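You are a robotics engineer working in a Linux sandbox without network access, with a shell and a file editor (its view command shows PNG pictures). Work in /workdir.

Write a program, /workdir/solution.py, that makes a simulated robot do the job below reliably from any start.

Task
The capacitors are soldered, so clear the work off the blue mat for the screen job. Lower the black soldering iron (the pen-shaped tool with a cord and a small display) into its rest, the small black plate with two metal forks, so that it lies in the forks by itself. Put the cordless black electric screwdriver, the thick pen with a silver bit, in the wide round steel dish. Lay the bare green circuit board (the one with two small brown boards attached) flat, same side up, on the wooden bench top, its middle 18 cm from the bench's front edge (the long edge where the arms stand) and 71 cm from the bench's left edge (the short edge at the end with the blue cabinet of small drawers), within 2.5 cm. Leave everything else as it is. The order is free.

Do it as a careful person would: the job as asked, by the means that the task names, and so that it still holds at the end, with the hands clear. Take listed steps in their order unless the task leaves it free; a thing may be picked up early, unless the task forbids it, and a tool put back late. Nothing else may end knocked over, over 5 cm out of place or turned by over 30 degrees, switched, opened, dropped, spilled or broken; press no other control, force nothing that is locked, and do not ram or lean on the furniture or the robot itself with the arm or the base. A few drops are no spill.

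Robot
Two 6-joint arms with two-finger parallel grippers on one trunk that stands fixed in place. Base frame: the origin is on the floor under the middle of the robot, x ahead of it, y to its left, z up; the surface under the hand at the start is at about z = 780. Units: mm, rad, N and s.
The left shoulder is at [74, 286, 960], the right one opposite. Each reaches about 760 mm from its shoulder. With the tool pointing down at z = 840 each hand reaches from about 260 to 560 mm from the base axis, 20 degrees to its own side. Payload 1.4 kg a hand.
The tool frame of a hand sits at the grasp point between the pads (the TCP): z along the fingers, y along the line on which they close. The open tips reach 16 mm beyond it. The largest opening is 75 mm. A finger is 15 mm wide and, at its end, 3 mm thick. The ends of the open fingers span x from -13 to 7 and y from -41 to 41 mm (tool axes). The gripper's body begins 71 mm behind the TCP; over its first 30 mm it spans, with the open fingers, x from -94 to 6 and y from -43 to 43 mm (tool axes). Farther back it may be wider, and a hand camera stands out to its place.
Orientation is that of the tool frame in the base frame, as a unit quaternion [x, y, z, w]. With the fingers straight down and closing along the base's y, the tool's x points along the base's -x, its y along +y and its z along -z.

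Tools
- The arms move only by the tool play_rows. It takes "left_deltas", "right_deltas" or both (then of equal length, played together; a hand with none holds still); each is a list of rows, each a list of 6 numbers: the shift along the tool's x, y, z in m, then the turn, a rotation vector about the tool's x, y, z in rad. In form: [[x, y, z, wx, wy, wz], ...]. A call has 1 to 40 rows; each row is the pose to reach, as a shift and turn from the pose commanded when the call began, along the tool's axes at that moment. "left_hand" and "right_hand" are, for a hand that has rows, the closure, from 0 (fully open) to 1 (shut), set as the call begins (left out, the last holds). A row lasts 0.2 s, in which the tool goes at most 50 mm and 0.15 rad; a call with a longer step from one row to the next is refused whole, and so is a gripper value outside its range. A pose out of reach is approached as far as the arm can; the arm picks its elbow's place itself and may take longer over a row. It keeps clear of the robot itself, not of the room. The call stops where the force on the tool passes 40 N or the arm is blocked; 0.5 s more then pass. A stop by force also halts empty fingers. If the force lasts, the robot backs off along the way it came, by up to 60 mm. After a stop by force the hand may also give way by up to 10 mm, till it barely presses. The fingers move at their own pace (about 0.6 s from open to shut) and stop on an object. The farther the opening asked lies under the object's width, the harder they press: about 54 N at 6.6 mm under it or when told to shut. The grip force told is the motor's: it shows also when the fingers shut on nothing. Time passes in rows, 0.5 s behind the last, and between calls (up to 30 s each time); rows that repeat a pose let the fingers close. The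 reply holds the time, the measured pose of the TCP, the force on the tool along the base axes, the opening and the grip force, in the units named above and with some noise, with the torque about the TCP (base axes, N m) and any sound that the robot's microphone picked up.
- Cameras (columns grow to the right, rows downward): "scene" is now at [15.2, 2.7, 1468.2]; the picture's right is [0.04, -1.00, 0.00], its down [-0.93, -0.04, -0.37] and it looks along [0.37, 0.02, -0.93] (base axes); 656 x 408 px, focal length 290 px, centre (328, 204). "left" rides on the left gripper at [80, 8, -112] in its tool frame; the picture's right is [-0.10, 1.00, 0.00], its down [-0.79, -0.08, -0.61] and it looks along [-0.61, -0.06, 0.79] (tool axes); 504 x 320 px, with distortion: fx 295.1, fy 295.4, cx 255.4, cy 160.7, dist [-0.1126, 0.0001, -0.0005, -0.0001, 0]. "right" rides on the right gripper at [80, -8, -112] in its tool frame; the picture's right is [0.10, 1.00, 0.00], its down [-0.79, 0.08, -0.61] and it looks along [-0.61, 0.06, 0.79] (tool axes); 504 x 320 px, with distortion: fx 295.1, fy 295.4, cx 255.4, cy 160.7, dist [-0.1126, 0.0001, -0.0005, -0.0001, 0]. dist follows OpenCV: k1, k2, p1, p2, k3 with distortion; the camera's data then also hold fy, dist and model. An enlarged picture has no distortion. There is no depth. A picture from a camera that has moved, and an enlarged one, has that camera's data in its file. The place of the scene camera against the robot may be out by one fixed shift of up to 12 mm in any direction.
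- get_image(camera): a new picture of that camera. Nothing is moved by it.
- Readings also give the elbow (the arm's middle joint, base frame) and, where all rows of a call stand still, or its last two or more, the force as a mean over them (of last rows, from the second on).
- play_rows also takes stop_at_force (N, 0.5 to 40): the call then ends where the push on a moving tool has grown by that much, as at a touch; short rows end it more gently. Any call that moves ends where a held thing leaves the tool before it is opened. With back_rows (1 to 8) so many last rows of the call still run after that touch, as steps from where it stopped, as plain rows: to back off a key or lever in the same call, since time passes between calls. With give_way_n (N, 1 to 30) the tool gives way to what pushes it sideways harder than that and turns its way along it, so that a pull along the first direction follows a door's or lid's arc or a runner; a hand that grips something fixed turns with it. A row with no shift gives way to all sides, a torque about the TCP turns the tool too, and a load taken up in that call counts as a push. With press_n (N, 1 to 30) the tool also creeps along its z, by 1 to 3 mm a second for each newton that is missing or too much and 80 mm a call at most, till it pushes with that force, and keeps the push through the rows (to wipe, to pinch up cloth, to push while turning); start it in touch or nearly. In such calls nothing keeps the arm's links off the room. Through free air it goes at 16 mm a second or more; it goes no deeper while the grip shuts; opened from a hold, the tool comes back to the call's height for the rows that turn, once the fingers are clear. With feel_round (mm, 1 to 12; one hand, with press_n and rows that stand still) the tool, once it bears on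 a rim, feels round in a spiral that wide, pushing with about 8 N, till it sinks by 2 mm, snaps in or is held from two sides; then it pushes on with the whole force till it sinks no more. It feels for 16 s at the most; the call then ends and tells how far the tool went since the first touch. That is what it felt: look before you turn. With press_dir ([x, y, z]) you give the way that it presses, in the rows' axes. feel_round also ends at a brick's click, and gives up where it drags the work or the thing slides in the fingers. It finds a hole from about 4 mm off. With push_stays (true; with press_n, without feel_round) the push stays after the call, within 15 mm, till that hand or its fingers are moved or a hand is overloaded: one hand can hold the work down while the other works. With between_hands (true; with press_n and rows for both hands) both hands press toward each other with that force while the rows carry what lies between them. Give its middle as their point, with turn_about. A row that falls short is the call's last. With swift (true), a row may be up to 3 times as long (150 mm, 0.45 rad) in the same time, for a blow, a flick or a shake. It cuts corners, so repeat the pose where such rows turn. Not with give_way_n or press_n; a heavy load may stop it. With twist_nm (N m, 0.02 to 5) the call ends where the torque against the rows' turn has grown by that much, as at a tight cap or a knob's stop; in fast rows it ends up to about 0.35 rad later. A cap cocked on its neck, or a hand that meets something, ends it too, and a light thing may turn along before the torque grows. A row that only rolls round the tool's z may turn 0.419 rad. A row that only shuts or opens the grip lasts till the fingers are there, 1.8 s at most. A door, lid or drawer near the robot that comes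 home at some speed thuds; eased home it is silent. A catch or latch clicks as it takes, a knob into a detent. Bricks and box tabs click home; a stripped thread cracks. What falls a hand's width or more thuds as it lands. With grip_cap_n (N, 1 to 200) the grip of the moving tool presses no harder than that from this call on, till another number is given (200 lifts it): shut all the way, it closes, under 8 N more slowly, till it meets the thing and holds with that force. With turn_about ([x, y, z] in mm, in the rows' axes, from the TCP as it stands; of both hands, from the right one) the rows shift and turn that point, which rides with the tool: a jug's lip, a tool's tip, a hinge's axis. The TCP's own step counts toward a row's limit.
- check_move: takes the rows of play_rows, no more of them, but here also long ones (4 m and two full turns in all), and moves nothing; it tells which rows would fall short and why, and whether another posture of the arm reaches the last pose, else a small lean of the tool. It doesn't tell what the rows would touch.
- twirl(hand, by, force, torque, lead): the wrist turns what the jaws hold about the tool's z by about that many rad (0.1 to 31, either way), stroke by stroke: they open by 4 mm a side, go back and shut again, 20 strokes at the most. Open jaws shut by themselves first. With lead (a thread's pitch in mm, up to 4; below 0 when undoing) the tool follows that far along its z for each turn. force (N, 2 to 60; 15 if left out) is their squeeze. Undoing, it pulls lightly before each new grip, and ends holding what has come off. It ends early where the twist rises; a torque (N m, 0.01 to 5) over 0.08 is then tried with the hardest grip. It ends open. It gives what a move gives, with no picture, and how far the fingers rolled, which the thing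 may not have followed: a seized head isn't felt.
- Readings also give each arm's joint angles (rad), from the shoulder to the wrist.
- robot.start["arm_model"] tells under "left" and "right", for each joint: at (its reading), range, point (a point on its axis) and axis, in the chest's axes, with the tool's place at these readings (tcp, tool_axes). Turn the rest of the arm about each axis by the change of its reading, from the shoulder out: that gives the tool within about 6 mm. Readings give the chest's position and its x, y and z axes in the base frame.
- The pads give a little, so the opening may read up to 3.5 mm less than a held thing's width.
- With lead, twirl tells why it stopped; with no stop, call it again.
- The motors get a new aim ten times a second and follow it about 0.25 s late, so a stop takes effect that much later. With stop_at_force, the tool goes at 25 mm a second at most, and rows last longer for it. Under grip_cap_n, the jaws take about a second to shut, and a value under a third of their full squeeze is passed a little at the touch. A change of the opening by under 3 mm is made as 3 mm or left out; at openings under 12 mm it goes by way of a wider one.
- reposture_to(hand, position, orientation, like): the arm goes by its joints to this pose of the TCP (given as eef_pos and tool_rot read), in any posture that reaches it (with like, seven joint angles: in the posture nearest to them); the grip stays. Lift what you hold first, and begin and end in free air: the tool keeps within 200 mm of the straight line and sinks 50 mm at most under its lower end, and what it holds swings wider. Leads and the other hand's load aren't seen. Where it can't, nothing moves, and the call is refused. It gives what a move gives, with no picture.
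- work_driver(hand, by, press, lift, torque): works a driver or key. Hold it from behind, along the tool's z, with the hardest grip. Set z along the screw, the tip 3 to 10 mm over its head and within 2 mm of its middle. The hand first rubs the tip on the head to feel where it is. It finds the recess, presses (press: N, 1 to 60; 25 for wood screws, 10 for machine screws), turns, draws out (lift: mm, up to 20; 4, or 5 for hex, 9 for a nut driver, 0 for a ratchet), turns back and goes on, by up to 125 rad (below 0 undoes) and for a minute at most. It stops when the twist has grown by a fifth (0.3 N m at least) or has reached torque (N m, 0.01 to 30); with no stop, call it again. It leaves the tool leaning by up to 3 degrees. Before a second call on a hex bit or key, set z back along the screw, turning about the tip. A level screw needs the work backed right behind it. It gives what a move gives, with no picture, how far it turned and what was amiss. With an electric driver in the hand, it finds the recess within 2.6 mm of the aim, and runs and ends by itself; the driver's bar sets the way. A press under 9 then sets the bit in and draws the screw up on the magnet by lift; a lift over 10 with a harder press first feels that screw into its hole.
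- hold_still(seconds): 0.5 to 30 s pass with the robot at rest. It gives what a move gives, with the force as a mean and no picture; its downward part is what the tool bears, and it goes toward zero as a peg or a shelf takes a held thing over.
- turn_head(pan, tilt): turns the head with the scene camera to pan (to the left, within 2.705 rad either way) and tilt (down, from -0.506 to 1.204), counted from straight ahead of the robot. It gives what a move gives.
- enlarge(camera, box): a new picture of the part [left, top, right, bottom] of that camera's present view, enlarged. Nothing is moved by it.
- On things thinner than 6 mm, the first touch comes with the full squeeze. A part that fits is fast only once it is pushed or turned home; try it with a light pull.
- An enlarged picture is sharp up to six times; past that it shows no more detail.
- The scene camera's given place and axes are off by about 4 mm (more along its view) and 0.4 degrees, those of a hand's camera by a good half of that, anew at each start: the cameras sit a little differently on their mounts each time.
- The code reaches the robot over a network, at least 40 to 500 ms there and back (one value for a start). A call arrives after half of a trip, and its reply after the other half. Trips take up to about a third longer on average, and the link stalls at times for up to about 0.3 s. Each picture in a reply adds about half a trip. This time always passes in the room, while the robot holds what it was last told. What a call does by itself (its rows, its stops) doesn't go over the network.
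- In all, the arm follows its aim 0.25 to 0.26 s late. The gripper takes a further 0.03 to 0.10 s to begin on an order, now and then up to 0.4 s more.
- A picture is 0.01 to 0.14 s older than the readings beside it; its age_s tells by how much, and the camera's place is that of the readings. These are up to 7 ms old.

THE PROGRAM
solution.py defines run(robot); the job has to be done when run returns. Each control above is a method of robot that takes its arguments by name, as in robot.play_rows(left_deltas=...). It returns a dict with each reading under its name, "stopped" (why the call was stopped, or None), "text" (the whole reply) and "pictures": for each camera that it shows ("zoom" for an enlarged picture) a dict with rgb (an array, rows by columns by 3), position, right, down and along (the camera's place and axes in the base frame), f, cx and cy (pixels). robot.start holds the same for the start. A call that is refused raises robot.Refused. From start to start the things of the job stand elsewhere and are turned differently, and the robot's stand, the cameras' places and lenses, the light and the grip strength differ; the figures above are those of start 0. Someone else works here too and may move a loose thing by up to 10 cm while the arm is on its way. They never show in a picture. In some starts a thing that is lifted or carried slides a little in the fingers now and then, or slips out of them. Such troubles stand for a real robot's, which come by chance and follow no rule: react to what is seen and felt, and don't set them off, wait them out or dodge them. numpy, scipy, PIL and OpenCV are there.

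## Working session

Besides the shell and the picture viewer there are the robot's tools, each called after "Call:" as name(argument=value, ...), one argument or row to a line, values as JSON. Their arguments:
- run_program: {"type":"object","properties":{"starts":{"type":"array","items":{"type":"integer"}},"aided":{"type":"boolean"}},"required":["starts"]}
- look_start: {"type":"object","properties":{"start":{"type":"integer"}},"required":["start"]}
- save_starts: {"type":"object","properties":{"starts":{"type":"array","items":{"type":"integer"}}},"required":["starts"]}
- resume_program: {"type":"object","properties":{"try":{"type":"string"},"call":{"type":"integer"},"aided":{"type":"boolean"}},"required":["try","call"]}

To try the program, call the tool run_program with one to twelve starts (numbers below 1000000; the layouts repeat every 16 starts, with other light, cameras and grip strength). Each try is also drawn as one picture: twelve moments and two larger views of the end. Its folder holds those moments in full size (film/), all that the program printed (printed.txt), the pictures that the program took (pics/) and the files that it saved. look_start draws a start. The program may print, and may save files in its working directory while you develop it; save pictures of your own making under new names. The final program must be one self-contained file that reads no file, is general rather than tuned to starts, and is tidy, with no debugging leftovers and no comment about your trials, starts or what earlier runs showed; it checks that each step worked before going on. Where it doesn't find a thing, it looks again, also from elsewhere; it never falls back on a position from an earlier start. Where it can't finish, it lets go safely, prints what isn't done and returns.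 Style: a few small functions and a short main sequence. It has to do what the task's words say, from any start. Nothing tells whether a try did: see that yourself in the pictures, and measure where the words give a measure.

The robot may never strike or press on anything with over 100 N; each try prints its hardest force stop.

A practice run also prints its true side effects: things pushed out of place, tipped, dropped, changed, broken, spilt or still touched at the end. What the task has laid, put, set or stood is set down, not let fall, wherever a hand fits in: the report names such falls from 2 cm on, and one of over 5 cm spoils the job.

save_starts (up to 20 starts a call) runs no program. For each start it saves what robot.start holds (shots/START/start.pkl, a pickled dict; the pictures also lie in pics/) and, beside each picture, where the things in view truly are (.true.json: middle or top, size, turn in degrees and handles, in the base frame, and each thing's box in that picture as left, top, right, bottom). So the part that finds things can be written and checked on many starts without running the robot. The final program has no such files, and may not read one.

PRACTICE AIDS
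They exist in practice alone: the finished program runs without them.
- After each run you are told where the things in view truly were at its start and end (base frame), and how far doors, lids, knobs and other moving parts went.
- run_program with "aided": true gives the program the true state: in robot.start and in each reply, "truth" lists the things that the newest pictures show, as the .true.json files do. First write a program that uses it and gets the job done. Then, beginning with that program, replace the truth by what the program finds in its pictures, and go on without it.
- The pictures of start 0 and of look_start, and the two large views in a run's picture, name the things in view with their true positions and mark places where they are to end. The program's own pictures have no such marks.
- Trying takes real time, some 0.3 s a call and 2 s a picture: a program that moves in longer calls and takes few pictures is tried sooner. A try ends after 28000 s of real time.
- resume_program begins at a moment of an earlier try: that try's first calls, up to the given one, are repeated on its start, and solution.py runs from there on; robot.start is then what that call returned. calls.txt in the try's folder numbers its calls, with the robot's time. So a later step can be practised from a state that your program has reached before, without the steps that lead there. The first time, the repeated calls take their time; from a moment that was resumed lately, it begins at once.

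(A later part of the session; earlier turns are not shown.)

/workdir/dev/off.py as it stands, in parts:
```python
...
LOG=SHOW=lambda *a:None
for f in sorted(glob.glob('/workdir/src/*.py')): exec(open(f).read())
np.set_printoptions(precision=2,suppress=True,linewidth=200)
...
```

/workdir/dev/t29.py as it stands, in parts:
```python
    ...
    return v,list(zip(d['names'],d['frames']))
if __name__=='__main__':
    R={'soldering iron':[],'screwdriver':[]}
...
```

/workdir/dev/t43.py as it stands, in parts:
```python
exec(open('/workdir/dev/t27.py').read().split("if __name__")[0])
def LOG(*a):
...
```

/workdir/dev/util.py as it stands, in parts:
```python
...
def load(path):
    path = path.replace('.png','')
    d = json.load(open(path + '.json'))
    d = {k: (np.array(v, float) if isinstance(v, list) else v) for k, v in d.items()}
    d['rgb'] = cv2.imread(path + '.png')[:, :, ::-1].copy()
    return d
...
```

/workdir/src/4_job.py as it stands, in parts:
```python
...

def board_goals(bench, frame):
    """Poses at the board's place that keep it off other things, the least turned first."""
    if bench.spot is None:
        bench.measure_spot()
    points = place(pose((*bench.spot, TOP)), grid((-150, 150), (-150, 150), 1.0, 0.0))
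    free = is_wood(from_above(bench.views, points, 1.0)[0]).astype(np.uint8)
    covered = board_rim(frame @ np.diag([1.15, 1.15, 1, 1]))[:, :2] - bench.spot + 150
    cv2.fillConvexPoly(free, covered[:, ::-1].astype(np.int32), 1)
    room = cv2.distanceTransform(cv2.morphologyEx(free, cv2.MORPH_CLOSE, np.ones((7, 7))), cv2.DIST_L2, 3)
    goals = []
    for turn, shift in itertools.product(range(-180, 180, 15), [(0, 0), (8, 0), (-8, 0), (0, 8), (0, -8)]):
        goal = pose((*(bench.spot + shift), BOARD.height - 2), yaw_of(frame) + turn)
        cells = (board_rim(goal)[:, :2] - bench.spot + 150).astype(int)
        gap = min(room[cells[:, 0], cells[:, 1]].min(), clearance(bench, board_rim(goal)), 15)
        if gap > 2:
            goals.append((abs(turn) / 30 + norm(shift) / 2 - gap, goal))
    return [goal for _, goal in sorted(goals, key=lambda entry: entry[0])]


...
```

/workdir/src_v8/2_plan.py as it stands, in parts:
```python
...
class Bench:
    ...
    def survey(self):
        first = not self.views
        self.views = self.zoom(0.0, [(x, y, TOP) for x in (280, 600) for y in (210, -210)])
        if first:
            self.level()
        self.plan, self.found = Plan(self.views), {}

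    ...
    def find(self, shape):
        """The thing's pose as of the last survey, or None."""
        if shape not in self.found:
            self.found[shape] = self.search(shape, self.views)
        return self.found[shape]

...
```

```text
truly, at the start (base frame, mm): soldering iron middle [569.0, -100.0, 797.0], turned -89.0 degrees; soldering iron cradle top [460.0, -220.0, 806.0], turned -90.0 degrees; electric screwdriver middle [602.0, -124.0, 790.0], turned -135.0 degrees; steel parts dish middle [305.0, -57.0, 801.0], turned -98.0 degrees; green circuit board middle [610.0, 37.0, 789.0], turned -55.0 degrees; workbench front strip top [355.0, 0.0, 780.0], turned -90.0 degrees; soldering iron rest middle [460.0, -220.0, 802.0], turned -90.0 degrees; brown power board middle [541.0, 65.0, 792.0], turned to -0.0 degrees (shut -12.0, open 35.0); four-wire ribbon middle [558.0, 71.0, 788.0], turned to 0.0 degrees (shut -35.0, open 5.0); brown headphone board middle [570.0, 102.0, 786.0], turned to 0.0 degrees (shut -30.0, open 30.0); wire nippers middle [632.0, -155.0, 786.0], turned -90.0 degrees; tester key middle [545.0, 266.0, 807.0], slid to -0.0 (shut 0.0, open 2.0); nippers handle middle [648.0, -191.0, 788.0], turned to -0.0 degrees (shut 0.0, open 21.0); tester spring contact middle [526.0, 315.0, 790.0], slid to -0.0 (shut 0.0, open 2.0); volume wheel middle [641.0, 58.0, 790.0], turned to -0.0 degrees (shut 0.0, open 240.0); narrow sorting mat middle [660.0, -276.0, 782.0], turned -90.0 degrees
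truly, at the end (base frame, mm): soldering iron middle [459.0, -190.0, 812.0], turned -90.0 degrees; soldering iron cradle top [460.0, -220.0, 806.0], turned -90.0 degrees; electric screwdriver middle [327.0, -35.0, 821.0], turned -134.0 degrees; steel parts dish middle [305.0, -57.0, 801.0], turned -98.0 degrees; green circuit board middle [404.0, 119.0, 787.0], turned -57.0 degrees; workbench front strip top [355.0, 0.0, 780.0], turned -90.0 degrees; solder wire dispenser middle [526.0, 444.0, 788.0], turned -87.0 degrees; brown headphone board middle [368.0, 185.0, 784.0], turned to -1.1 degrees (shut -30.0, open 30.0); brown power board middle [336.0, 149.0, 790.0], turned to -0.0 degrees (shut -12.0, open 35.0); tweezers leg middle [513.0, 642.0, 783.0], turned to -0.0 degrees (shut 0.0, open 4.0); tweezers middle [518.0, 631.0, 783.0], turned -86.0 degrees; four-wire ribbon middle [354.0, 155.0, 786.0], turned to -2.8 degrees (shut -35.0, open 5.0)
truly, parts that move: brown power board turns from -12 (shut) to 35 (open) degrees: -0 at the start, -0 to -0 on the way, -0 at the end; four-wire ribbon turns from -35 (shut) to 5 (open) degrees: 0 at the start, -2.8 to 0.1 on the way, -2.8 at the end; brown headphone board turns from -30 (shut) to 30 (open) degrees: 0 at the start, -1.1 to 0 on the way, -1.1 at the end; tester key slides from 0 (shut) to 2 (open) mm: -0 at the start, -0 to -0 on the way, -0 at the end; nippers handle turns from 0 (shut) to 21 (open) degrees: -0 at the start, -0 to -0 on the way, -0 at the end; tester spring contact slides from 0 (shut) to 2 (open) mm: -0 at the start, -0 to -0 on the way, -0 at the end; volume wheel turns from 0 (shut) to 240 (open) degrees: -0 at the start, -0 to -0 on the way, 0 at the end; handheld battery drawer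 slides from 0 (shut) to 58 (open) mm: 0.1 at the start, 0.1 to 0.1 on the way, 0.1 at the end

start 2007: the program ran to its end; ended at 531 s after 321 calls; force stops 0; side effects: none; picture: runs/029_start2007/film.png
truly, at the start (base frame, mm): soldering iron middle [519.0, 1.0, 797.0], turned -89.0 degrees; soldering iron cradle top [410.0, -120.0, 806.0], turned -90.0 degrees; electric screwdriver middle [552.0, -24.0, 790.0], turned -135.0 degrees; steel parts dish middle [261.0, -20.0, 801.0], turned 85.0 degrees; green circuit board middle [560.0, 137.0, 789.0], turned -55.0 degrees; workbench front strip top [305.0, 100.0, 780.0], turned -90.0 degrees; soldering iron rest middle [410.0, -120.0, 802.0], turned -90.0 degrees; brown power board middle [491.0, 165.0, 792.0], turned to -0.0 degrees (shut -12.0, open 35.0); four-wire ribbon middle [508.0, 171.0, 788.0], turned to 0.0 degrees (shut -35.0, open 5.0); brown headphone board middle [520.0, 202.0, 786.0], turned to 0.0 degrees (shut -30.0, open 30.0); wire nippers middle [582.0, -55.0, 786.0], turned -90.0 degrees; tester key middle [495.0, 366.0, 807.0], slid to -0.0 (shut 0.0, open 2.0); volume wheel middle [591.0, 158.0, 790.0], turned to -0.0 degrees (shut 0.0, open 240.0); nippers handle middle [598.0, -91.0, 788.0], turned to -0.0 degrees (shut 0.0, open 21.0); narrow sorting mat middle [610.0, -176.0, 782.0], turned -90.0 degrees; tester spring contact middle [476.0, 415.0, 790.0], slid to -0.0 (shut 0.0, open 2.0)
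truly, at the end (base frame, mm): soldering iron middle [407.0, -92.0, 812.0], turned -89.0 degrees; soldering iron cradle top [407.0, -122.0, 806.0], turned -88.0 degrees; electric screwdriver middle [276.0, 5.0, 821.0], turned -121.0 degrees; steel parts dish middle [261.0, -20.0, 801.0], turned 85.0 degrees; green circuit board middle [361.0, 238.0, 787.0], turned -55.0 degrees; workbench front strip top [305.0, 100.0, 780.0], turned -90.0 degrees; old 10 F capacitor c9 middle [269.0, 291.0, 789.0], turned -49.0 degrees; old 100 F capacitor c10 middle [298.0, 299.0, 785.0], turned -77.0 degrees; old 100 F capacitor c11 middle [300.0, 292.0, 785.0], turned -76.0 degrees; old 100 F capacitor c8 middle [286.0, 272.0, 792.0], turned -49.0 degrees; brown headphone board middle [323.0, 303.0, 784.0], turned to -0.8 degrees (shut -30.0, open 30.0); brown power board middle [292.0, 266.0, 790.0], turned to 0.0 degrees (shut -12.0, open 35.0); old 33 F capacitor c7 middle [295.0, 261.0, 790.0], turned -49.0 degrees; four-wire ribbon middle [310.0, 272.0, 786.0], turned to -2.5 degrees (shut -35.0, open 5.0); solder wire dispenser middle [476.0, 544.0, 788.0], turned -87.0 degrees; old 10 F capacitor c4 middle [331.0, 217.0, 786.0], turned -55.0 degrees
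truly, parts that move: brown power board turns from -12 (shut) to 35 (open) degrees: -0 at the start, -0 to -0 on the way, 0 at the end; four-wire ribbon turns from -35 (shut) to 5 (open) degrees: 0 at the start, -2.7 to 0 on the way, -2.5 at the end; brown headphone board turns from -30 (shut) to 30 (open) degrees: 0 at the start, -1.1 to 0 on the way, -0.8 at the end; tester key slides from 0 (shut) to 2 (open) mm: -0 at the start, -0 to -0 on the way, -0 at the end; volume wheel turns from 0 (shut) to 240 (open) degrees: -0 at the start, -0 to -0 on the way, 0 at the end; nippers handle turns from 0 (shut) to 21 (open) degrees: -0 at the start, -0 to -0 on the way, -0 at the end; tester spring contact slides from 0 (shut) to 2 (open) mm: -0 at the start, -0 to -0 on the way, -0 at the end; handheld battery drawer slides from 0 (shut) to 58 (open) mm: 0.1 at the start, 0.1 to 0.1 on the way, 0.1 at the end
Could not put the screwdriver in the dish yet: the move was stopped (stopped in row 5 (right hand): the held thing left the tool; the commanded pose is now the measured one).
Could not leave the screwdriver the right way up yet: it is not where it was seen.

start 2008: the program ran to its end; ended at 247 s after 145 calls; force stops 0; side effects: none; picture: runs/029_start2008/film.png
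truly, at the start (base frame, mm): soldering iron middle [519.0, 0.0, 797.0], turned -89.0 degrees; soldering iron cradle top [410.0, -120.0, 806.0], turned -90.0 degrees; electric screwdriver middle [552.0, -24.0, 790.0], turned -135.0 degrees; steel parts dish middle [251.0, -79.0, 801.0], turned -160.0 degrees; green circuit board middle [560.0, 137.0, 789.0], turned -55.0 degrees; workbench front strip top [305.0, 100.0, 780.0], turned -90.0 degrees; soldering iron rest middle [410.0, -120.0, 802.0], turned -90.0 degrees; brown power board middle [491.0, 165.0, 792.0], turned to -0.0 degrees (shut -12.0, open 35.0); four-wire ribbon middle [508.0, 171.0, 788.0], turned to 0.0 degrees (shut -35.0, open 5.0); brown headphone board middle [520.0, 202.0, 786.0], turned to 0.0 degrees (shut -30.0, open 30.0); wire nippers middle [582.0, -55.0, 786.0], turned -90.0 degrees; nippers handle middle [598.0, -91.0, 788.0], turned to -0.0 degrees (shut 0.0, open 21.0); narrow sorting mat middle [610.0, -176.0, 782.0], turned -90.0 degrees; handheld battery drawer middle [540.0, -382.0, 788.0], slid to 0.1 (shut 0.0, open 58.0); tester key middle [495.0, 366.0, 807.0], slid to -0.0 (shut 0.0, open 2.0); volume wheel middle [591.0, 158.0, 790.0], turned to -0.0 degrees (shut 0.0, open 240.0)
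truly, at the end (base frame, mm): soldering iron middle [409.0, -91.0, 812.0], turned -90.0 degrees; soldering iron cradle top [410.0, -120.0, 806.0], turned -90.0 degrees; electric screwdriver middle [271.0, -45.0, 823.0], turned -119.0 degrees; steel parts dish middle [251.0, -79.0, 801.0], turned -160.0 degrees; green circuit board middle [363.0, 235.0, 787.0], turned -55.0 degrees; workbench front strip top [305.0, 100.0, 780.0], turned -90.0 degrees; old 10 F capacitor c9 middle [272.0, 289.0, 789.0], turned -50.0 degrees; old 100 F capacitor c10 middle [298.0, 296.0, 784.0], turned -76.0 degrees; old 100 F capacitor c11 middle [300.0, 289.0, 784.0], turned -75.0 degrees; old 100 F capacitor c8 middle [288.0, 270.0, 792.0], turned -50.0 degrees; brown headphone board middle [323.0, 301.0, 784.0], turned to -0.9 degrees (shut -30.0, open 30.0); brown power board middle [294.0, 263.0, 790.0], turned to -0.1 degrees (shut -12.0, open 35.0); old 33 F capacitor c7 middle [298.0, 258.0, 790.0], turned -50.0 degrees; four-wire ribbon middle [312.0, 270.0, 786.0], turned to 0.1 degrees (shut -35.0, open 5.0); solder wire dispenser middle [476.0, 544.0, 788.0], turned -87.0 degrees; old 10 F capacitor c4 middle [334.0, 215.0, 786.0], turned -55.0 degrees
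truly, parts that move: brown power board turns from -12 (shut) to 35 (open) degrees: -0 at the start, -0.1 to -0 on the way, -0.1 at the end; four-wire ribbon turns from -35 (shut) to 5 (open) degrees: 0 at the start, -0.3 to 0.1 on the way, 0.1 at the end; brown headphone board turns from -30 (shut) to 30 (open) degrees: 0 at the start, -0.9 to 0 on the way, -0.9 at the end; nippers handle turns from 0 (shut) to 21 (open) degrees: -0 at the start, -0 to -0 on the way, -0 at the end; handheld battery drawer slides from 0 (shut) to 58 (open) mm: 0.1 at the start, 0.1 to 0.1 on the way, 0.1 at the end; tester key slides from 0 (shut) to 2 (open) mm: -0 at the start, -0 to -0 on the way, -0 at the end; volume wheel turns from 0 (shut) to 240 (open) degrees: -0 at the start, -0 to -0 on the way, 0 at the end; tester spring contact slides from 0 (shut) to 2 (open) mm: -0 at the start, -0 to -0 on the way, -0 at the end

start 2009: the program ran to its end; ended at 238 s after 145 calls; force stops 0; side effects: none; picture: runs/029_start2009/film.png
truly, at the start (base frame, mm): soldering iron middle [519.0, -50.0, 797.0], turned -89.0 degrees; soldering iron cradle top [410.0, -170.0, 806.0], turned -90.0 degrees; electric screwdriver middle [552.0, -74.0, 790.0], turned -135.0 degrees; steel parts dish middle [282.0, 16.0, 801.0], turned -95.0 degrees; green circuit board middle [560.0, 87.0, 789.0], turned -55.0 degrees; workbench front strip top [305.0, 50.0, 780.0], turned -90.0 degrees; soldering iron rest middle [410.0, -170.0, 802.0], turned -90.0 degrees; brown power board middle [491.0, 115.0, 792.0], turned to -0.0 degrees (shut -12.0, open 35.0); four-wire ribbon middle [508.0, 121.0, 788.0], turned to 0.0 degrees (shut -35.0, open 5.0); brown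 headphone board middle [520.0, 152.0, 786.0], turned to 0.0 degrees (shut -30.0, open 30.0); tester key middle [495.0, 316.0, 807.0], slid to -0.0 (shut 0.0, open 2.0); tester spring contact middle [476.0, 365.0, 790.0], slid to -0.0 (shut 0.0, open 2.0); wire nippers middle [582.0, -105.0, 786.0], turned -90.0 degrees; volume wheel middle [591.0, 108.0, 790.0], turned to -0.0 degrees (shut 0.0, open 240.0); parts tester middle [514.0, 340.0, 793.0], turned -90.0 degrees; nippers handle middle [598.0, -141.0, 788.0], turned to -0.0 degrees (shut 0.0, open 21.0)
truly, at the end (base frame, mm): soldering iron middle [411.0, -143.0, 812.0], turned -89.0 degrees; soldering iron cradle top [410.0, -170.0, 806.0], turned -90.0 degrees; electric screwdriver middle [304.0, 39.0, 821.0], turned -134.0 degrees; steel parts dish middle [282.0, 16.0, 801.0], turned -95.0 degrees; green circuit board middle [366.0, 183.0, 787.0], turned -55.0 degrees; workbench front strip top [305.0, 50.0, 780.0], turned -90.0 degrees; old 10 F capacitor c9 middle [274.0, 236.0, 789.0], turned -50.0 degrees; old 100 F capacitor c10 middle [309.0, 241.0, 785.0], turned -78.0 degrees; old 100 F capacitor c11 middle [312.0, 234.0, 785.0], turned -79.0 degrees; brown headphone board middle [333.0, 249.0, 784.0], turned to 16.1 degrees (shut -30.0, open 30.0); old 100 F capacitor c8 middle [291.0, 217.0, 792.0], turned -50.0 degrees; solder wire dispenser middle [476.0, 494.0, 788.0], turned -87.0 degrees; brown power board middle [297.0, 211.0, 790.0], turned to -0.2 degrees (shut -12.0, open 35.0); old 33 F capacitor c7 middle [301.0, 206.0, 790.0], turned -50.0 degrees; four-wire ribbon middle [319.0, 218.0, 786.0], turned to -9.8 degrees (shut -35.0, open 5.0); case screw middle [486.0, -360.0,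 782.0], turned 180.0 degrees
truly, parts that move: brown power board turns from -12 (shut) to 35 (open) degrees: -0 at the start, -0.2 to -0 on the way, -0.2 at the end; four-wire ribbon turns from -35 (shut) to 5 (open) degrees: 0 at the start, -10.9 to 0 on the way, -9.8 at the end; brown headphone board turns from -30 (shut) to 30 (open) degrees: 0 at the start, 0 to 16.3 on the way, 16.1 at the end; tester key slides from 0 (shut) to 2 (open) mm: -0 at the start, -0 to -0 on the way, -0 at the end; tester spring contact slides from 0 (shut) to 2 (open) mm: -0 at the start, -0 to -0 on the way, -0 at the end; volume wheel turns from 0 (shut) to 240 (open) degrees: -0 at the start, -0 to -0 on the way, 0 at the end; nippers handle turns from 0 (shut) to 21 (open) degrees: -0 at the start, -0 to -0 on the way, -0 at the end; handheld battery drawer slides from 0 (shut) to 58 (open) mm: 0.1 at the start, 0.1 to 0.1 on the way, 0.1 at the end

start 2010: the program ran to its end; ended at 237 s after 152 calls; force stops 0; side effects: none; picture: runs/029_start2010/film.png
truly, at the start (base frame, mm): soldering iron middle [519.0, -50.0, 797.0], turned -89.0 degrees; soldering iron cradle top [410.0, -170.0, 806.0], turned -90.0 degrees; electric screwdriver middle [552.0, -74.0, 790.0], turned -135.0 degrees; steel parts dish middle [263.0, -50.0, 801.0], turned -173.0 degrees; green circuit board middle [560.0, 87.0, 789.0], turned -55.0 degrees; workbench front strip top [305.0, 50.0, 780.0], turned -90.0 degrees; soldering iron rest middle [410.0, -170.0, 802.0], turned -90.0 degrees; brown power board middle [491.0, 115.0, 792.0], turned to -0.0 degrees (shut -12.0, open 35.0); four-wire ribbon middle [508.0, 121.0, 788.0], turned to 0.0 degrees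 (shut -35.0, open 5.0); brown headphone board middle [520.0, 152.0, 786.0], turned to 0.0 degrees (shut -30.0, open 30.0); wire nippers middle [582.0, -105.0, 786.0], turned -90.0 degrees; nippers handle middle [598.0, -141.0, 788.0], turned to -0.0 degrees (shut 0.0, open 21.0); tester key middle [495.0, 316.0, 807.0], slid to -0.0 (shut 0.0, open 2.0); narrow sorting mat middle [610.0, -226.0, 782.0], turned -90.0 degrees; volume wheel middle [591.0, 108.0, 790.0], turned to -0.0 degrees (shut 0.0, open 240.0); tester spring contact middle [476.0, 365.0, 790.0], slid to -0.0 (shut 0.0, open 2.0)
truly, at the end (base frame, mm): soldering iron middle [411.0, -141.0, 812.0], turned -90.0 degrees; soldering iron cradle top [410.0, -170.0, 806.0], turned -90.0 degrees; electric screwdriver middle [280.0, -21.0, 821.0], turned -120.0 degrees; steel parts dish middle [263.0, -50.0, 801.0], turned -173.0 degrees; green circuit board middle [364.0, 190.0, 787.0], turned -55.0 degrees; workbench front strip top [305.0, 50.0, 780.0], turned -90.0 degrees; old 10 F capacitor c9 middle [272.0, 243.0, 789.0], turned -49.0 degrees; old 100 F capacitor c10 middle [307.0, 249.0, 785.0], turned -87.0 degrees; old 100 F capacitor c11 middle [310.0, 242.0, 785.0], turned -84.0 degrees; old 100 F capacitor c8 middle [289.0, 224.0, 792.0], turned -49.0 degrees; brown headphone board middle [332.0, 255.0, 784.0], turned to 14.4 degrees (shut -30.0, open 30.0); brown power board middle [295.0, 218.0, 790.0], turned to 0.0 degrees (shut -12.0, open 35.0); old 33 F capacitor c7 middle [299.0, 213.0, 790.0], turned -49.0 degrees; four-wire ribbon middle [317.0, 225.0, 786.0], turned to -10.5 degrees (shut -35.0, open 5.0); solder wire dispenser middle [476.0, 494.0, 788.0], turned -87.0 degrees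; case screw middle [486.0, -360.0, 782.0], turned 180.0 degrees
truly, parts that move: brown power board turns from -12 (shut) to 35 (open) degrees: -0 at the start, -0 to -0 on the way, 0 at the end; four-wire ribbon turns from -35 (shut) to 5 (open) degrees: 0 at the start, -10.6 to 0 on the way, -10.5 at the end; brown headphone board turns from -30 (shut) to 30 (open) degrees: 0 at the start, 0 to 14.4 on the way, 14.4 at the end; nippers handle turns from 0 (shut) to 21 (open) degrees: -0 at the start, -0 to -0 on the way, -0 at the end; tester key slides from 0 (shut) to 2 (open) mm: -0 at the start, -0 to -0 on the way, -0 at the end; volume wheel turns from 0 (shut) to 240 (open) degrees: -0 at the start, -0 to -0 on the way, 0 at the end; tester spring contact slides from 0 (shut) to 2 (open) mm: -0 at the start, -0 to -0 on the way, -0 at the end; handheld battery drawer slides from 0 (shut) to 58 (open) mm: 0.1 at the start, 0.1 to 0.1 on the way, 0.1 at the end

start 2011: the program ran to its end; ended at 258 s after 150 calls; force stops 0; side effects: none; picture: runs/029_start2011/film.png
truly, at the start (base frame, mm): soldering iron middle [519.0, 0.0, 797.0], turned -89.0 degrees; soldering iron cradle top [410.0, -120.0, 806.0], turned -90.0 degrees; electric screwdriver middle [552.0, -24.0, 790.0], turned -135.0 degrees; steel parts dish middle [265.0, 4.0, 801.0], turned 65.0 degrees; green circuit board middle [560.0, 137.0, 789.0], turned -55.0 degrees; workbench front strip top [305.0, 100.0, 780.0], turned -90.0 degrees; soldering iron rest middle [410.0, -120.0, 802.0], turned -90.0 degrees; brown power board middle [491.0, 165.0, 792.0], turned to -0.0 degrees (shut -12.0, open 35.0); four-wire ribbon middle [508.0, 171.0,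 788.0], turned to 0.0 degrees (shut -35.0, open 5.0); brown headphone board middle [520.0, 202.0, 786.0], turned to 0.0 degrees (shut -30.0, open 30.0); tester key middle [495.0, 366.0, 807.0], slid to -0.0 (shut 0.0, open 2.0); volume wheel middle [591.0, 158.0, 790.0], turned to -0.0 degrees (shut 0.0, open 240.0); wire nippers middle [582.0, -55.0, 786.0], turned -90.0 degrees; tester spring contact middle [476.0, 415.0, 790.0], slid to -0.0 (shut 0.0, open 2.0); parts tester middle [514.0, 390.0, 793.0], turned -90.0 degrees; nippers handle middle [598.0, -91.0, 788.0], turned to -0.0 degrees (shut 0.0, open 21.0)
truly, at the end (base frame, mm): soldering iron middle [411.0, -90.0, 812.0], turned -90.0 degrees; soldering iron cradle top [410.0, -120.0, 806.0], turned -90.0 degrees; electric screwdriver middle [281.0, 35.0, 822.0], turned -120.0 degrees; steel parts dish middle [265.0, 4.0, 801.0], turned 65.0 degrees; green circuit board middle [363.0, 238.0, 787.0], turned -55.0 degrees; workbench front strip top [305.0, 100.0, 780.0], turned -90.0 degrees; old 10 F capacitor c9 middle [272.0, 291.0, 789.0], turned -49.0 degrees; old 100 F capacitor c10 middle [303.0, 298.0, 785.0], turned -84.0 degrees; old 100 F capacitor c11 middle [306.0, 291.0, 785.0], turned -85.0 degrees; old 100 F capacitor c8 middle [288.0, 273.0, 792.0], turned -49.0 degrees; brown headphone board middle [327.0, 304.0, 784.0], turned to 9.2 degrees (shut -30.0, open 30.0); brown power board middle [295.0, 266.0, 790.0], turned to -0.1 degrees (shut -12.0, open 35.0); old 33 F capacitor c7 middle [298.0, 261.0, 790.0], turned -49.0 degrees; four-wire ribbon middle [314.0, 273.0, 786.0], turned to -5.4 degrees (shut -35.0, open 5.0); old 10 F capacitor c4 middle [334.0, 218.0, 786.0], turned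 -55.0 degrees; solder wire dispenser middle [476.0, 544.0, 788.0], turned -87.0 degrees
truly, parts that move: brown power board turns from -12 (shut) to 35 (open) degrees: -0 at the start, -0.1 to -0 on the way, -0.1 at the end; four-wire ribbon turns from -35 (shut) to 5 (open) degrees: 0 at the start, -5.4 to 0 on the way, -5.4 at the end; brown headphone board turns from -30 (shut) to 30 (open) degrees: 0 at the start, 0 to 9.2 on the way, 9.2 at the end; tester key slides from 0 (shut) to 2 (open) mm: -0 at the start, -0 to -0 on the way, -0 at the end; volume wheel turns from 0 (shut) to 240 (open) degrees: -0 at the start, -0 to -0 on the way, 0 at the end; tester spring contact slides from 0 (shut) to 2 (open) mm: -0 at the start, -0 to -0 on the way, -0 at the end; nippers handle turns from 0 (shut) to 21 (open) degrees: -0 at the start, -0 to -0 on the way, -0 at the end; handheld battery drawer slides from 0 (shut) to 58 (open) mm: 0.1 at the start, 0.1 to 0.1 on the way, 0.1 at the end
```

View /workdir/runs/029_start2006/film.png

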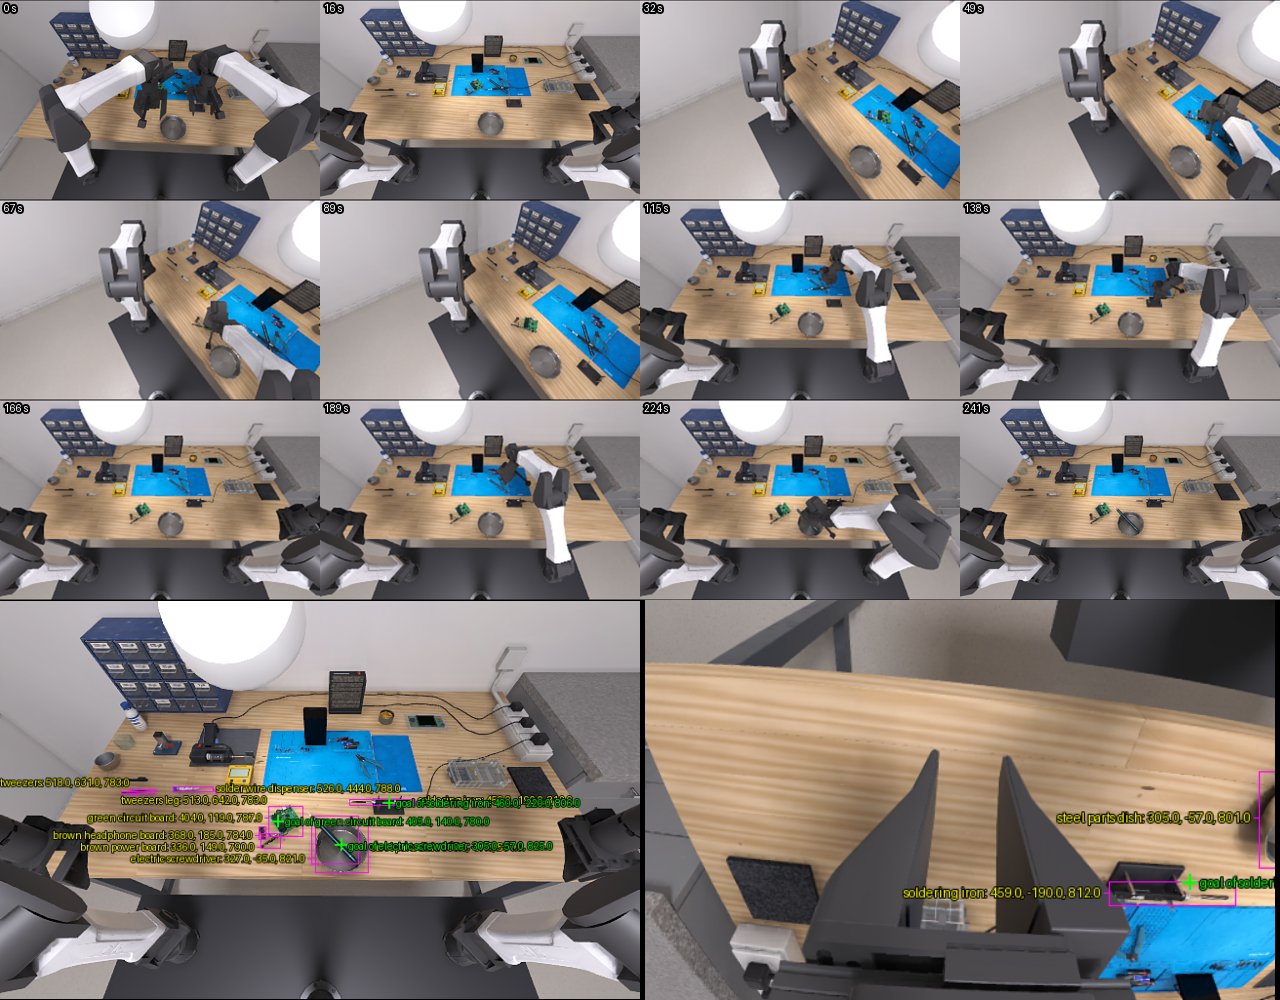

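```bash
cd /workdir && ls runs/029_start2006 runs/029_start2006/pics | head -80; cat runs/029_start2006/printed.txt; head -40 runs/029_start2006/calls.txt | cut -c1-160; ls dev
```

```text
runs/029_start2006:
calls.txt
film
film.png
pics
printed.txt
solution.py

runs/029_start2006/pics:
000_left.json
000_left.png
000_right.json
000_right.png
000_scene.json
000_scene.png
004_right.json
004_right.png
008_left.json
008_left.png
010_scene.json
010_scene.png
011_zoom.json
011_zoom.png
012_zoom.json
012_zoom.png
013_zoom.json
013_zoom.png
014_zoom.json
014_zoom.png
017_scene.json
017_scene.png
018_zoom.json
018_zoom.png
026_right.json
026_right.png
033_right.json
033_right.png
048_right.json
048_right.png
069_scene.json
069_scene.png
070_zoom.json
070_zoom.png
071_zoom.json
071_zoom.png
072_zoom.json
072_zoom.png
073_zoom.json
073_zoom.png
081_right.json
081_right.png
088_right.json
088_right.png
099_right.json
099_right.png
118_scene.json
118_scene.png
119_zoom.json
119_zoom.png
120_zoom.json
120_zoom.png
121_zoom.json
121_zoom.png
122_zoom.json
122_zoom.png
129_right.json
129_right.png
136_right.json
136_right.png
149_right.json
149_right.png
167_scene.json
167_scene.png
168_zoom.json
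168_zoom.png
169_zoom.json
169_zoom.png
170_zoom.json
170_zoom.png
171_zoom.json
1 2.7 s play_rows
2 6.4 s play_rows
3 6.5 s get_image
4 10.5 s play_rows
5 14.1 s play_rows
6 14.3 s get_image
7 15.6 s turn_head
8 15.8 s get_image
9 16.0 s enlarge
10 16.2 s enlarge
11 16.5 s enlarge
12 16.7 s enlarge
13 25.8 s turn_head
14 26.0 s get_image
15 26.3 s enlarge
16 28.1 s check_move
17 28.3 s check_move
18 32.1 s play_rows
19 37.0 s play_rows
20 39.1 s play_rows
21 39.2 s get_image
22 40.9 s check_move
23 41.1 s check_move
24 42.8 s play_rows
25 44.3 s play_rows
26 45.7 s play_rows
27 45.9 s get_image
28 48.1 s play_rows
29 49.4 s play_rows
30 50.7 s play_rows
31 52.0 s play_rows
32 53.3 s play_rows
33 54.7 s play_rows
34 55.9 s play_rows
35 58.6 s play_rows
36 60.3 s play_rows
37 61.7 s play_rows
38 65.0 s play_rows
39 65.2 s get_image
40 67.1 s play_rows
base.py
build.sh
camerr.py
e1.py
e2.py
exp1.py
exp2.py
final.py
fing.py
fric.py
fric2.py
fric3.py
fric4.py
fric5.py
hook.py
hook_roll.py
hook_spot.py
kin.py
lg.sh
off.py
pics.py
probe.py
probe2.py
raw.py
reg.py
rl.py
sheet.py
sum.py
t1.py
t10.py
t11.py
t12.py
t13.py
t14.py
t15.py
t16.py
t17.py
t18.py
t19.py
t2.py
t20.py
t21.py
t22.py
t23.py
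t24.py
t25.py
t26.py
t27.py
t28.py
t29.py
t3.py
t30.py
t31.py
t32.py
t33.py
t34.py
t35.py
t36.py
t37.py
t38.py
t39.py
t4.py
t40.py
t41.py
t42.py
t43.py
t44.py
t45.py
t5.py
t6.py
t7.py
t8.py
t9.py
util.py
```

```bash
cd /workdir && cat dev/util.py | head -80; cat dev/hook_spot.py; cat dev/build.sh; grep -l "measure_spot" dev/*.py
```

```text
import numpy as np, cv2, json, glob
def load(path):
    path = path.replace('.png','')
    d = json.load(open(path + '.json'))
    d = {k: (np.array(v, float) if isinstance(v, list) else v) for k, v in d.items()}
    d['rgb'] = cv2.imread(path + '.png')[:, :, ::-1].copy()
    return d
def proj(c, P):
    q = (np.asarray(P, float) - c['position']) @ np.array([c['right'], c['down'], c['along']]).T
    x, y = q[..., 0] / q[..., 2], q[..., 1] / q[..., 2]
    if 'dist' in c:
        k1, k2, p1, p2, _ = c['dist']; r2 = x*x + y*y; g = 1 + k1*r2 + k2*r2*r2
        x, y = x*g + 2*p1*x*y + p2*(r2+2*x*x), y*g + p1*(r2+2*y*y) + 2*p2*x*y
    return np.stack([c['f'] * x + c['cx'], c.get('fy', c['f']) * y + c['cy']], -1)
def ray(c, uv):
    uv = np.asarray(uv, float)
    x, y = (uv[..., 0] - c['cx']) / c['f'], (uv[..., 1] - c['cy']) / c.get('fy', c['f'])
    if 'dist' in c:
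        x0, y0 = x, y
        for _ in range(20):
            r2 = x*x+y*y; g = 1 + c['dist'][0]*r2 + c['dist'][1]*r2*r2
            x, y = x0/g, y0/g
    return np.stack([x, y, np.ones_like(x)], -1) @ np.array([c['right'], c['down'], c['along']])
def hit(c, uv, z):
    d = ray(c, uv)
    return c['position'] + d * ((z - c['position'][2]) / d[..., 2])[..., None]
def ortho(c, centre, yaw, w, h, z, res=0.25, grid=10):
    a = np.radians(yaw); ex = np.array([np.cos(a), np.sin(a)]); ey = np.array([-np.sin(a), np.cos(a)])
    u, v = np.meshgrid(np.arange(-w/2, w/2, res), -np.arange(-h/2, h/2, res))
    P = np.zeros(u.shape + (3,)); P[..., :2] = np.array(centre[:2]) + u[..., None]*ex + v[..., None]*ey; P[..., 2] = z
    m = proj(c, P).astype(np.float32)
    im = cv2.remap(c['rgb'], m[..., 0], m[..., 1], cv2.INTER_CUBIC)[:, :, ::-1].copy()
    if grid:
        for t in range(-int(w/2)//grid*grid, int(w/2)+1, grid):
            x = int((t + w/2)/res); cv2.line(im, (x, 0), (x, 8), (0, 0, 255)); cv2.putText(im, str(t), (x-8, 20), 0, 0.33, (0, 255, 255))
            for s in range(-int(h/2)//grid*grid, int(h/2)+1, grid):
                cv2.circle(im, (x, int((h/2 - s)/res)), 1, (0, 0, 255), -1)
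        for s in range(-int(h/2)//grid*grid, int(h/2)+1, grid):
            y = int((h/2 - s)/res); cv2.putText(im, str(s), (2, y+4), 0, 0.33, (0, 255, 255))
    return im


_list_jobs = list_jobs


def list_jobs():
    jobs = _list_jobs()
    k = _forced[0]
    jobs[2].spots = jobs[2].spots[k:] + jobs[2].spots[:k]
    LOG('FORCED', jobs[2].spots)
    return jobs


_forced = [1]
_run2 = run


def run(robot):
    _forced[0] = FORCE(robot)
    _run2(robot)


def FORCE(robot):
    return 1 + int(abs(robot.start['right_eef_pos'][1] * 10 + robot.start['left_eef_pos'][0] * 10)) % 2
#!/bin/bash
# dev build: sources + hooks -> solution.py
cd /workdir && cat src/*.py dev/hook.py > solution.py && python3 -c "import solution" && rm -rf __pycache__
```

View /workdir/runs/029_start2006/pics/018_zoom.png

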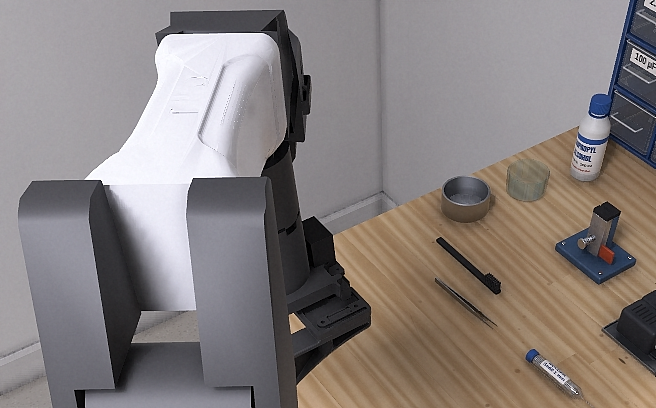

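```bash
cd /workdir && cat > dev/t46.py <<'E'
"""offline: spot and final board as the program sees them"""
import sys, glob, os, re, json, numpy as np
sys.path.insert(0, '/workdir/dev'); import util
from multiprocessing import Pool
src = ''.join(open(f).read() for f in sorted(glob.glob('/workdir/src/*.py')))
G = {'LOG': lambda *a: None, 'SHOW': lambda *a: None}
exec(src, G)
OFF = {0:(0,0),13:(0,0),15:(0,0),6:(50,0),**{k:(0,50) for k in (1,2,3,4,9,10,12,14)},**{k:(0,100) for k in (5,7,8,11)}}
class Fake:
    def __init__(s, d):
        s.scenes = sorted(glob.glob(d + '/pics/*_scene.png')); s.zooms = sorted(glob.glob(d + '/pics/*_zoom.png'))
        s.start = {'pictures': {'scene': util.load(s.scenes.pop(0))}}
    def turn_head(s, **k): pass
    def get_image(s, camera): return {'pictures': {'scene': util.load(s.scenes.pop(0))}}
    def enlarge(s, **k): return {'pictures': {'zoom': util.load(s.zooms.pop(0))}}
def one(d):
    n = int(d.split('start')[1]); off = np.array(OFF[n % 16])
    out = []
    G['LOG'] = lambda *a: out.append(a)
    r = Fake(d); b = G['Bench'](r); b.survey()
    b0 = b.find(G['BOARD']); rest = b.find(G['REST'])
    goals = G['board_goals'](b, b0)
    sp = [a for a in out if a[0] == 'spot'][0]; mat = [a for a in out if a[0] == 'mat'][0]
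    b.survey(); b1 = b.find(G['BOARD'])
    f = lambda v: ' '.join('%6.1f' % x for x in np.ravel(v))
    return f"{n} L{n%16:2d} spot-goal {f(b.spot - off - (355,140))} | board0 {f(b0[:2,3]-off-(560,37))} rest {f(rest[:2,3]-off-(410,-220))} | goal-spot {f(goals[0][:2,3]-b.spot)} | end-spot {f(b1[:2,3]-b.spot) if b1 is not None else None} | front {f(sp[2][[0,2]]-off[0])} left {f(sp[3][[1,3]]-off[1])} | mat {f(mat[1][2])} {f(mat[2])}"
if __name__ == '__main__':
    with Pool(8) as p:
        for l in p.imap(one, sys.argv[1:]): print(l)
E
nproc; OMP_NUM_THREADS=1 python3 dev/t46.py runs/029_*
```

```text
2
2000 L 0 spot-goal   -1.2  -11.6 | board0   -7.2   -8.7 rest   -6.7   -8.9 | goal-spot    0.0    0.0 | end-spot    3.5    4.1 | front  172.4  174.5 left  839.0  836.6 | mat  786.6   -0.3    0.0
2001 L 1 spot-goal    4.1    8.7 | board0   -2.2   14.1 rest   -0.6   14.1 | goal-spot    0.0    0.0 | end-spot    0.5    4.7 | front  179.1  179.1 left  859.1  858.2 | mat  784.5    0.2   -0.3
2002 L 2 spot-goal    8.4   -2.2 | board0    1.4    5.0 rest    3.1    4.7 | goal-spot    0.0    0.0 | end-spot    0.7    1.9 | front  184.6  182.9 left  849.3  847.2 | mat  791.5    0.3   -0.2
2003 L 3 spot-goal   -3.9    6.3 | board0   -9.1   10.2 rest   -7.6    9.5 | goal-spot    0.0    0.0 | end-spot    5.8    2.8 | front  172.3  170.7 left  856.9  856.8 | mat  784.2    0.3   -0.0
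2004 L 4 spot-goal    2.2   -4.2 | board0   -4.8   -2.0 rest   -4.6   -1.4 | goal-spot    0.0    0.0 | end-spot    2.2    5.4 | front  174.0  178.3 left  846.3  842.7 | mat  786.2    0.3   -0.3
2005 L 5 spot-goal    7.2   12.4 | board0    1.0    8.5 rest    3.7    7.4 | goal-spot    0.0    0.0 | end-spot    1.6    5.5 | front  185.3  181.5 left  863.9  863.1 | mat  781.2   -0.0   -0.3
2006 L 6 spot-goal  -13.2   -7.6 | board0  -11.0   -1.8 rest  -11.3   -1.3 | goal-spot    0.0    0.0 | end-spot    1.5  -13.7 | front  157.9  163.8 left  843.3  838.6 | mat  785.2    0.1   -0.3
2007 L 7 spot-goal    0.7  -10.6 | board0   -5.4   -2.3 rest   -2.5   -3.5 | goal-spot    0.0    0.0 | end-spot   -0.9    4.4 | front  179.5  174.6 left  840.8  841.1 | mat  791.2    0.3   -0.0
2008 L 8 spot-goal   12.1   -1.3 | board0    4.4    3.8 rest    5.4    4.0 | goal-spot    0.0    0.0 | end-spot    0.5    0.0 | front  186.0  187.4 left  849.3  847.3 | mat  786.3    0.1    0.0
2009 L 9 spot-goal   -0.3  -11.1 | board0   -6.7   -7.3 rest   -6.2   -7.7 | goal-spot    0.0    0.0 | end-spot    4.5   -3.5 | front  172.5  175.5 left  839.4  836.6 | mat  787.6    0.2   -0.2
2010 L10 spot-goal   11.2   -2.3 | board0    3.7    3.9 rest    5.0    3.5 | goal-spot    0.0    0.0 | end-spot    1.3    5.6 | front  186.6  186.1 left  849.1  846.6 | mat  784.1   -0.3   -0.1
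2011 L11 spot-goal   -0.6    7.0 | board0   -6.5   11.4 rest   -5.3   10.9 | goal-spot    0.0    0.0 | end-spot    2.1    1.8 | front  175.2  174.2 left  857.6  856.9 | mat  779.2   -0.4   -0.3
```

```bash
cd /workdir && cat dev/pics.py; python3 dev/pics.py runs/029_start2006 26 33 48 70
```

```text
import sys,cv2,glob,numpy as np
r=sys.argv[1]; ims=[]
for n in sys.argv[2:]:
    f=glob.glob(r+'/pics/%03d_*.png'%int(n))[0]; im=cv2.imread(f); im=cv2.resize(im,(640,400),interpolation=cv2.INTER_CUBIC)
    cv2.putText(im,f.split('/')[-1],(4,18),0,.6,(0,0,255),2); ims.append(im)
while len(ims)%2: ims.append(ims[0]*0)
cv2.imwrite('/workdir/v/a.png',np.vstack([np.hstack(ims[i:i+2]) for i in range(0,len(ims),2)]))
```

View /workdir/v/a.png

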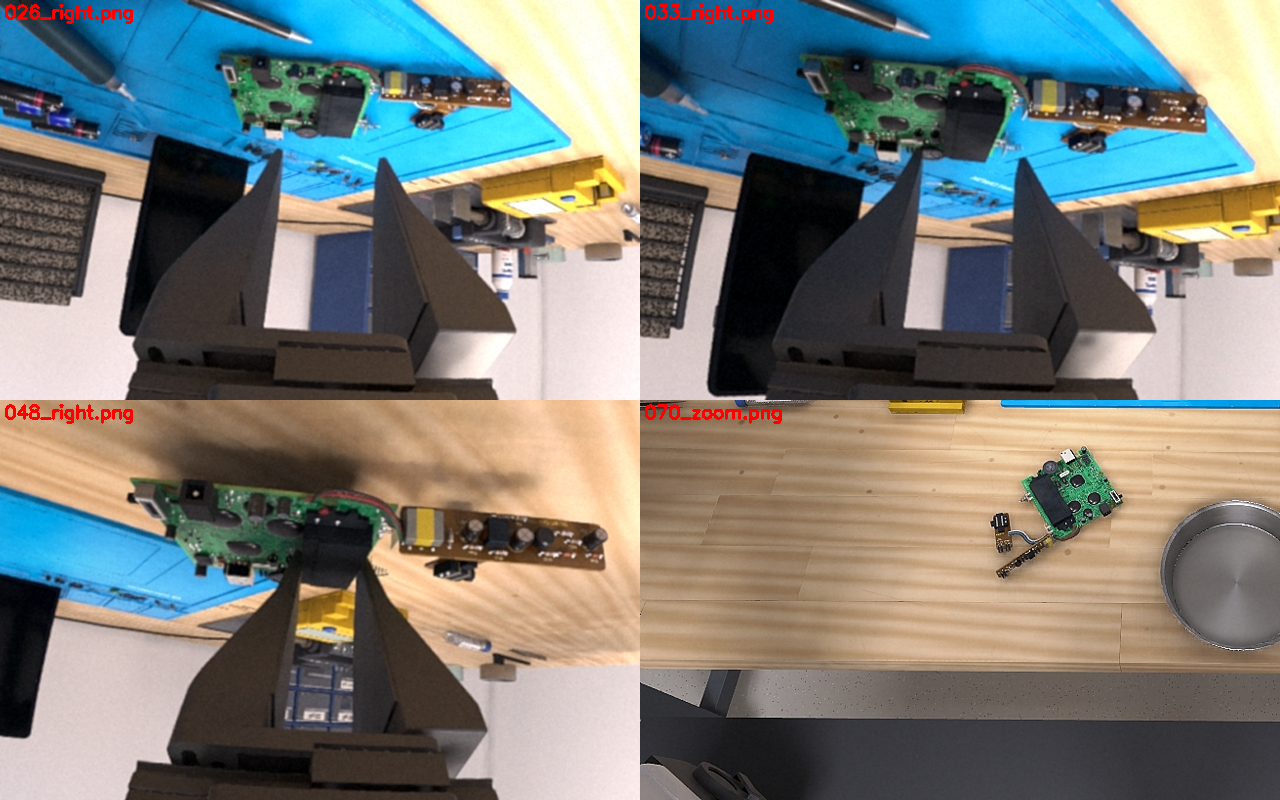

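View /workdir/runs/029_start2004/film.png

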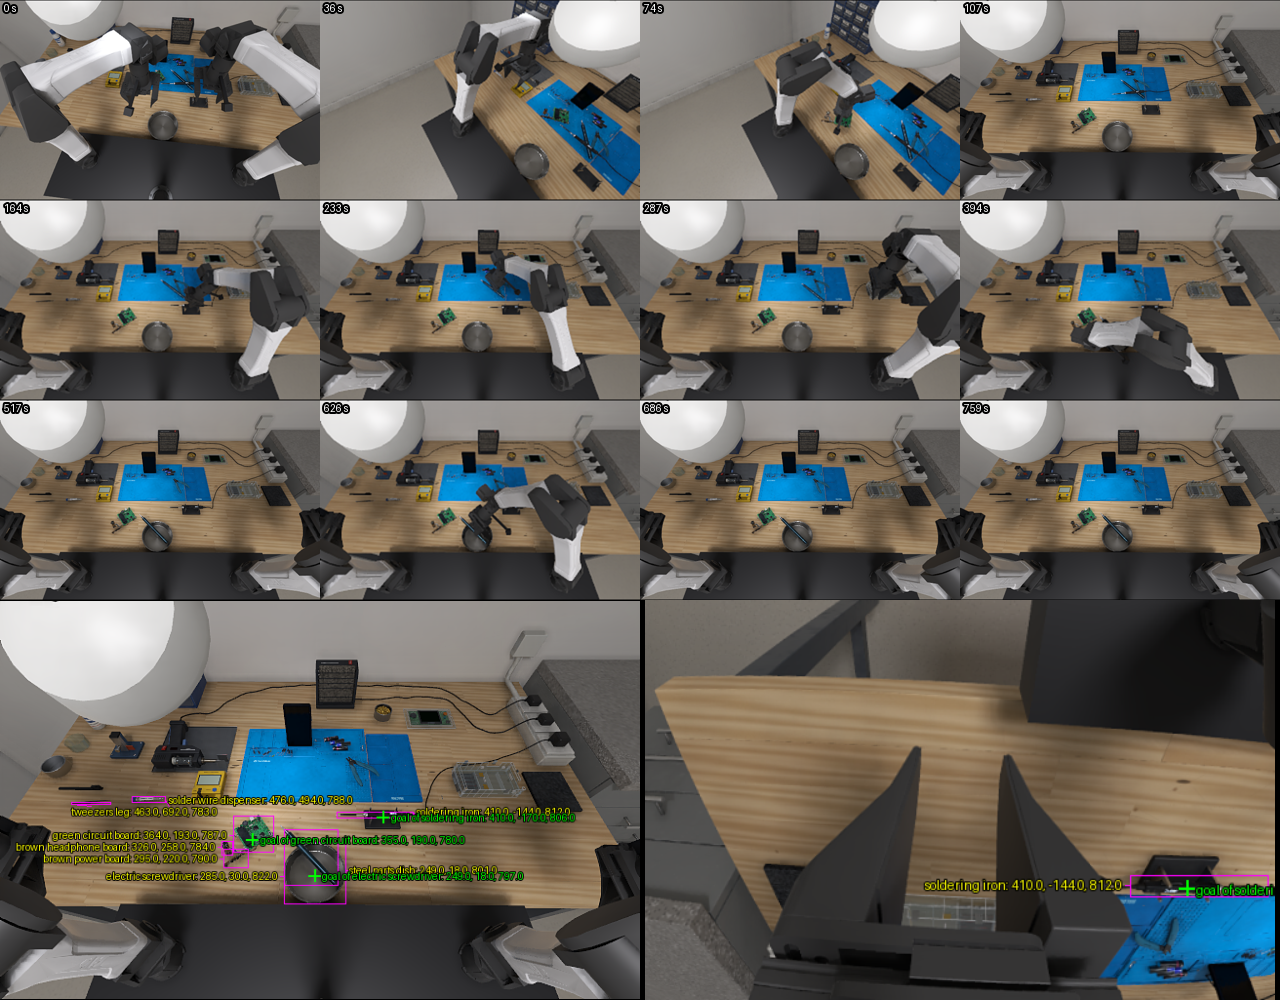

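```bash
cd /workdir; ls runs/029_start2004/pics/*.png | sed 's/.*\///;s/.png//' | tr '\n' ' '; echo; ls runs/029_start2007/pics/*.png | sed 's/.*\///;s/.png//' | tr '\n' ' '
```

```text
000_left 000_right 000_scene 004_right 008_left 010_scene 011_zoom 012_zoom 013_zoom 014_zoom 017_scene 018_zoom 026_left 033_left 049_left 071_scene 072_zoom 073_zoom 074_zoom 075_zoom 083_right 090_right 103_right 122_scene 123_zoom 124_zoom 125_zoom 126_zoom 135_right 144_right 168_scene 169_zoom 170_zoom 171_zoom 172_zoom 179_right 185_right 198_right 215_scene 216_zoom 217_zoom 218_zoom 219_zoom 226_right 230_right 262_scene 263_zoom 264_zoom 265_zoom 266_zoom 272_right 277_right 302_scene 303_zoom 304_zoom 305_zoom 306_zoom 312_right 317_right 324_scene 325_zoom 326_zoom 327_zoom 328_zoom 334_right 338_right 366_scene 367_zoom 368_zoom 369_zoom 370_zoom 376_right 380_right 387_scene 388_zoom 389_zoom 390_zoom 391_zoom 397_right 401_right 422_scene 423_zoom 424_zoom 425_zoom 426_zoom 
000_left 000_right 000_scene 004_right 008_left 010_scene 011_zoom 012_zoom 013_zoom 014_zoom 017_scene 018_zoom 026_left 033_left 048_left 068_scene 069_zoom 070_zoom 071_zoom 072_zoom 080_right 087_right 103_right 122_scene 123_zoom 124_zoom 125_zoom 126_zoom 136_right 144_right 168_scene 169_zoom 170_zoom 171_zoom 172_zoom 179_right 187_right 200_right 216_scene 217_zoom 218_zoom 219_zoom 220_zoom 227_right 231_right 239_scene 240_zoom 241_zoom 242_zoom 243_zoom 249_right 254_right 279_scene 280_zoom 281_zoom 282_zoom 283_zoom 289_right 294_right 317_scene 318_zoom 319_zoom 320_zoom 321_zoom 327_right 331_right 357_scene 358_zoom 359_zoom 360_zoom 361_zoom 
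```

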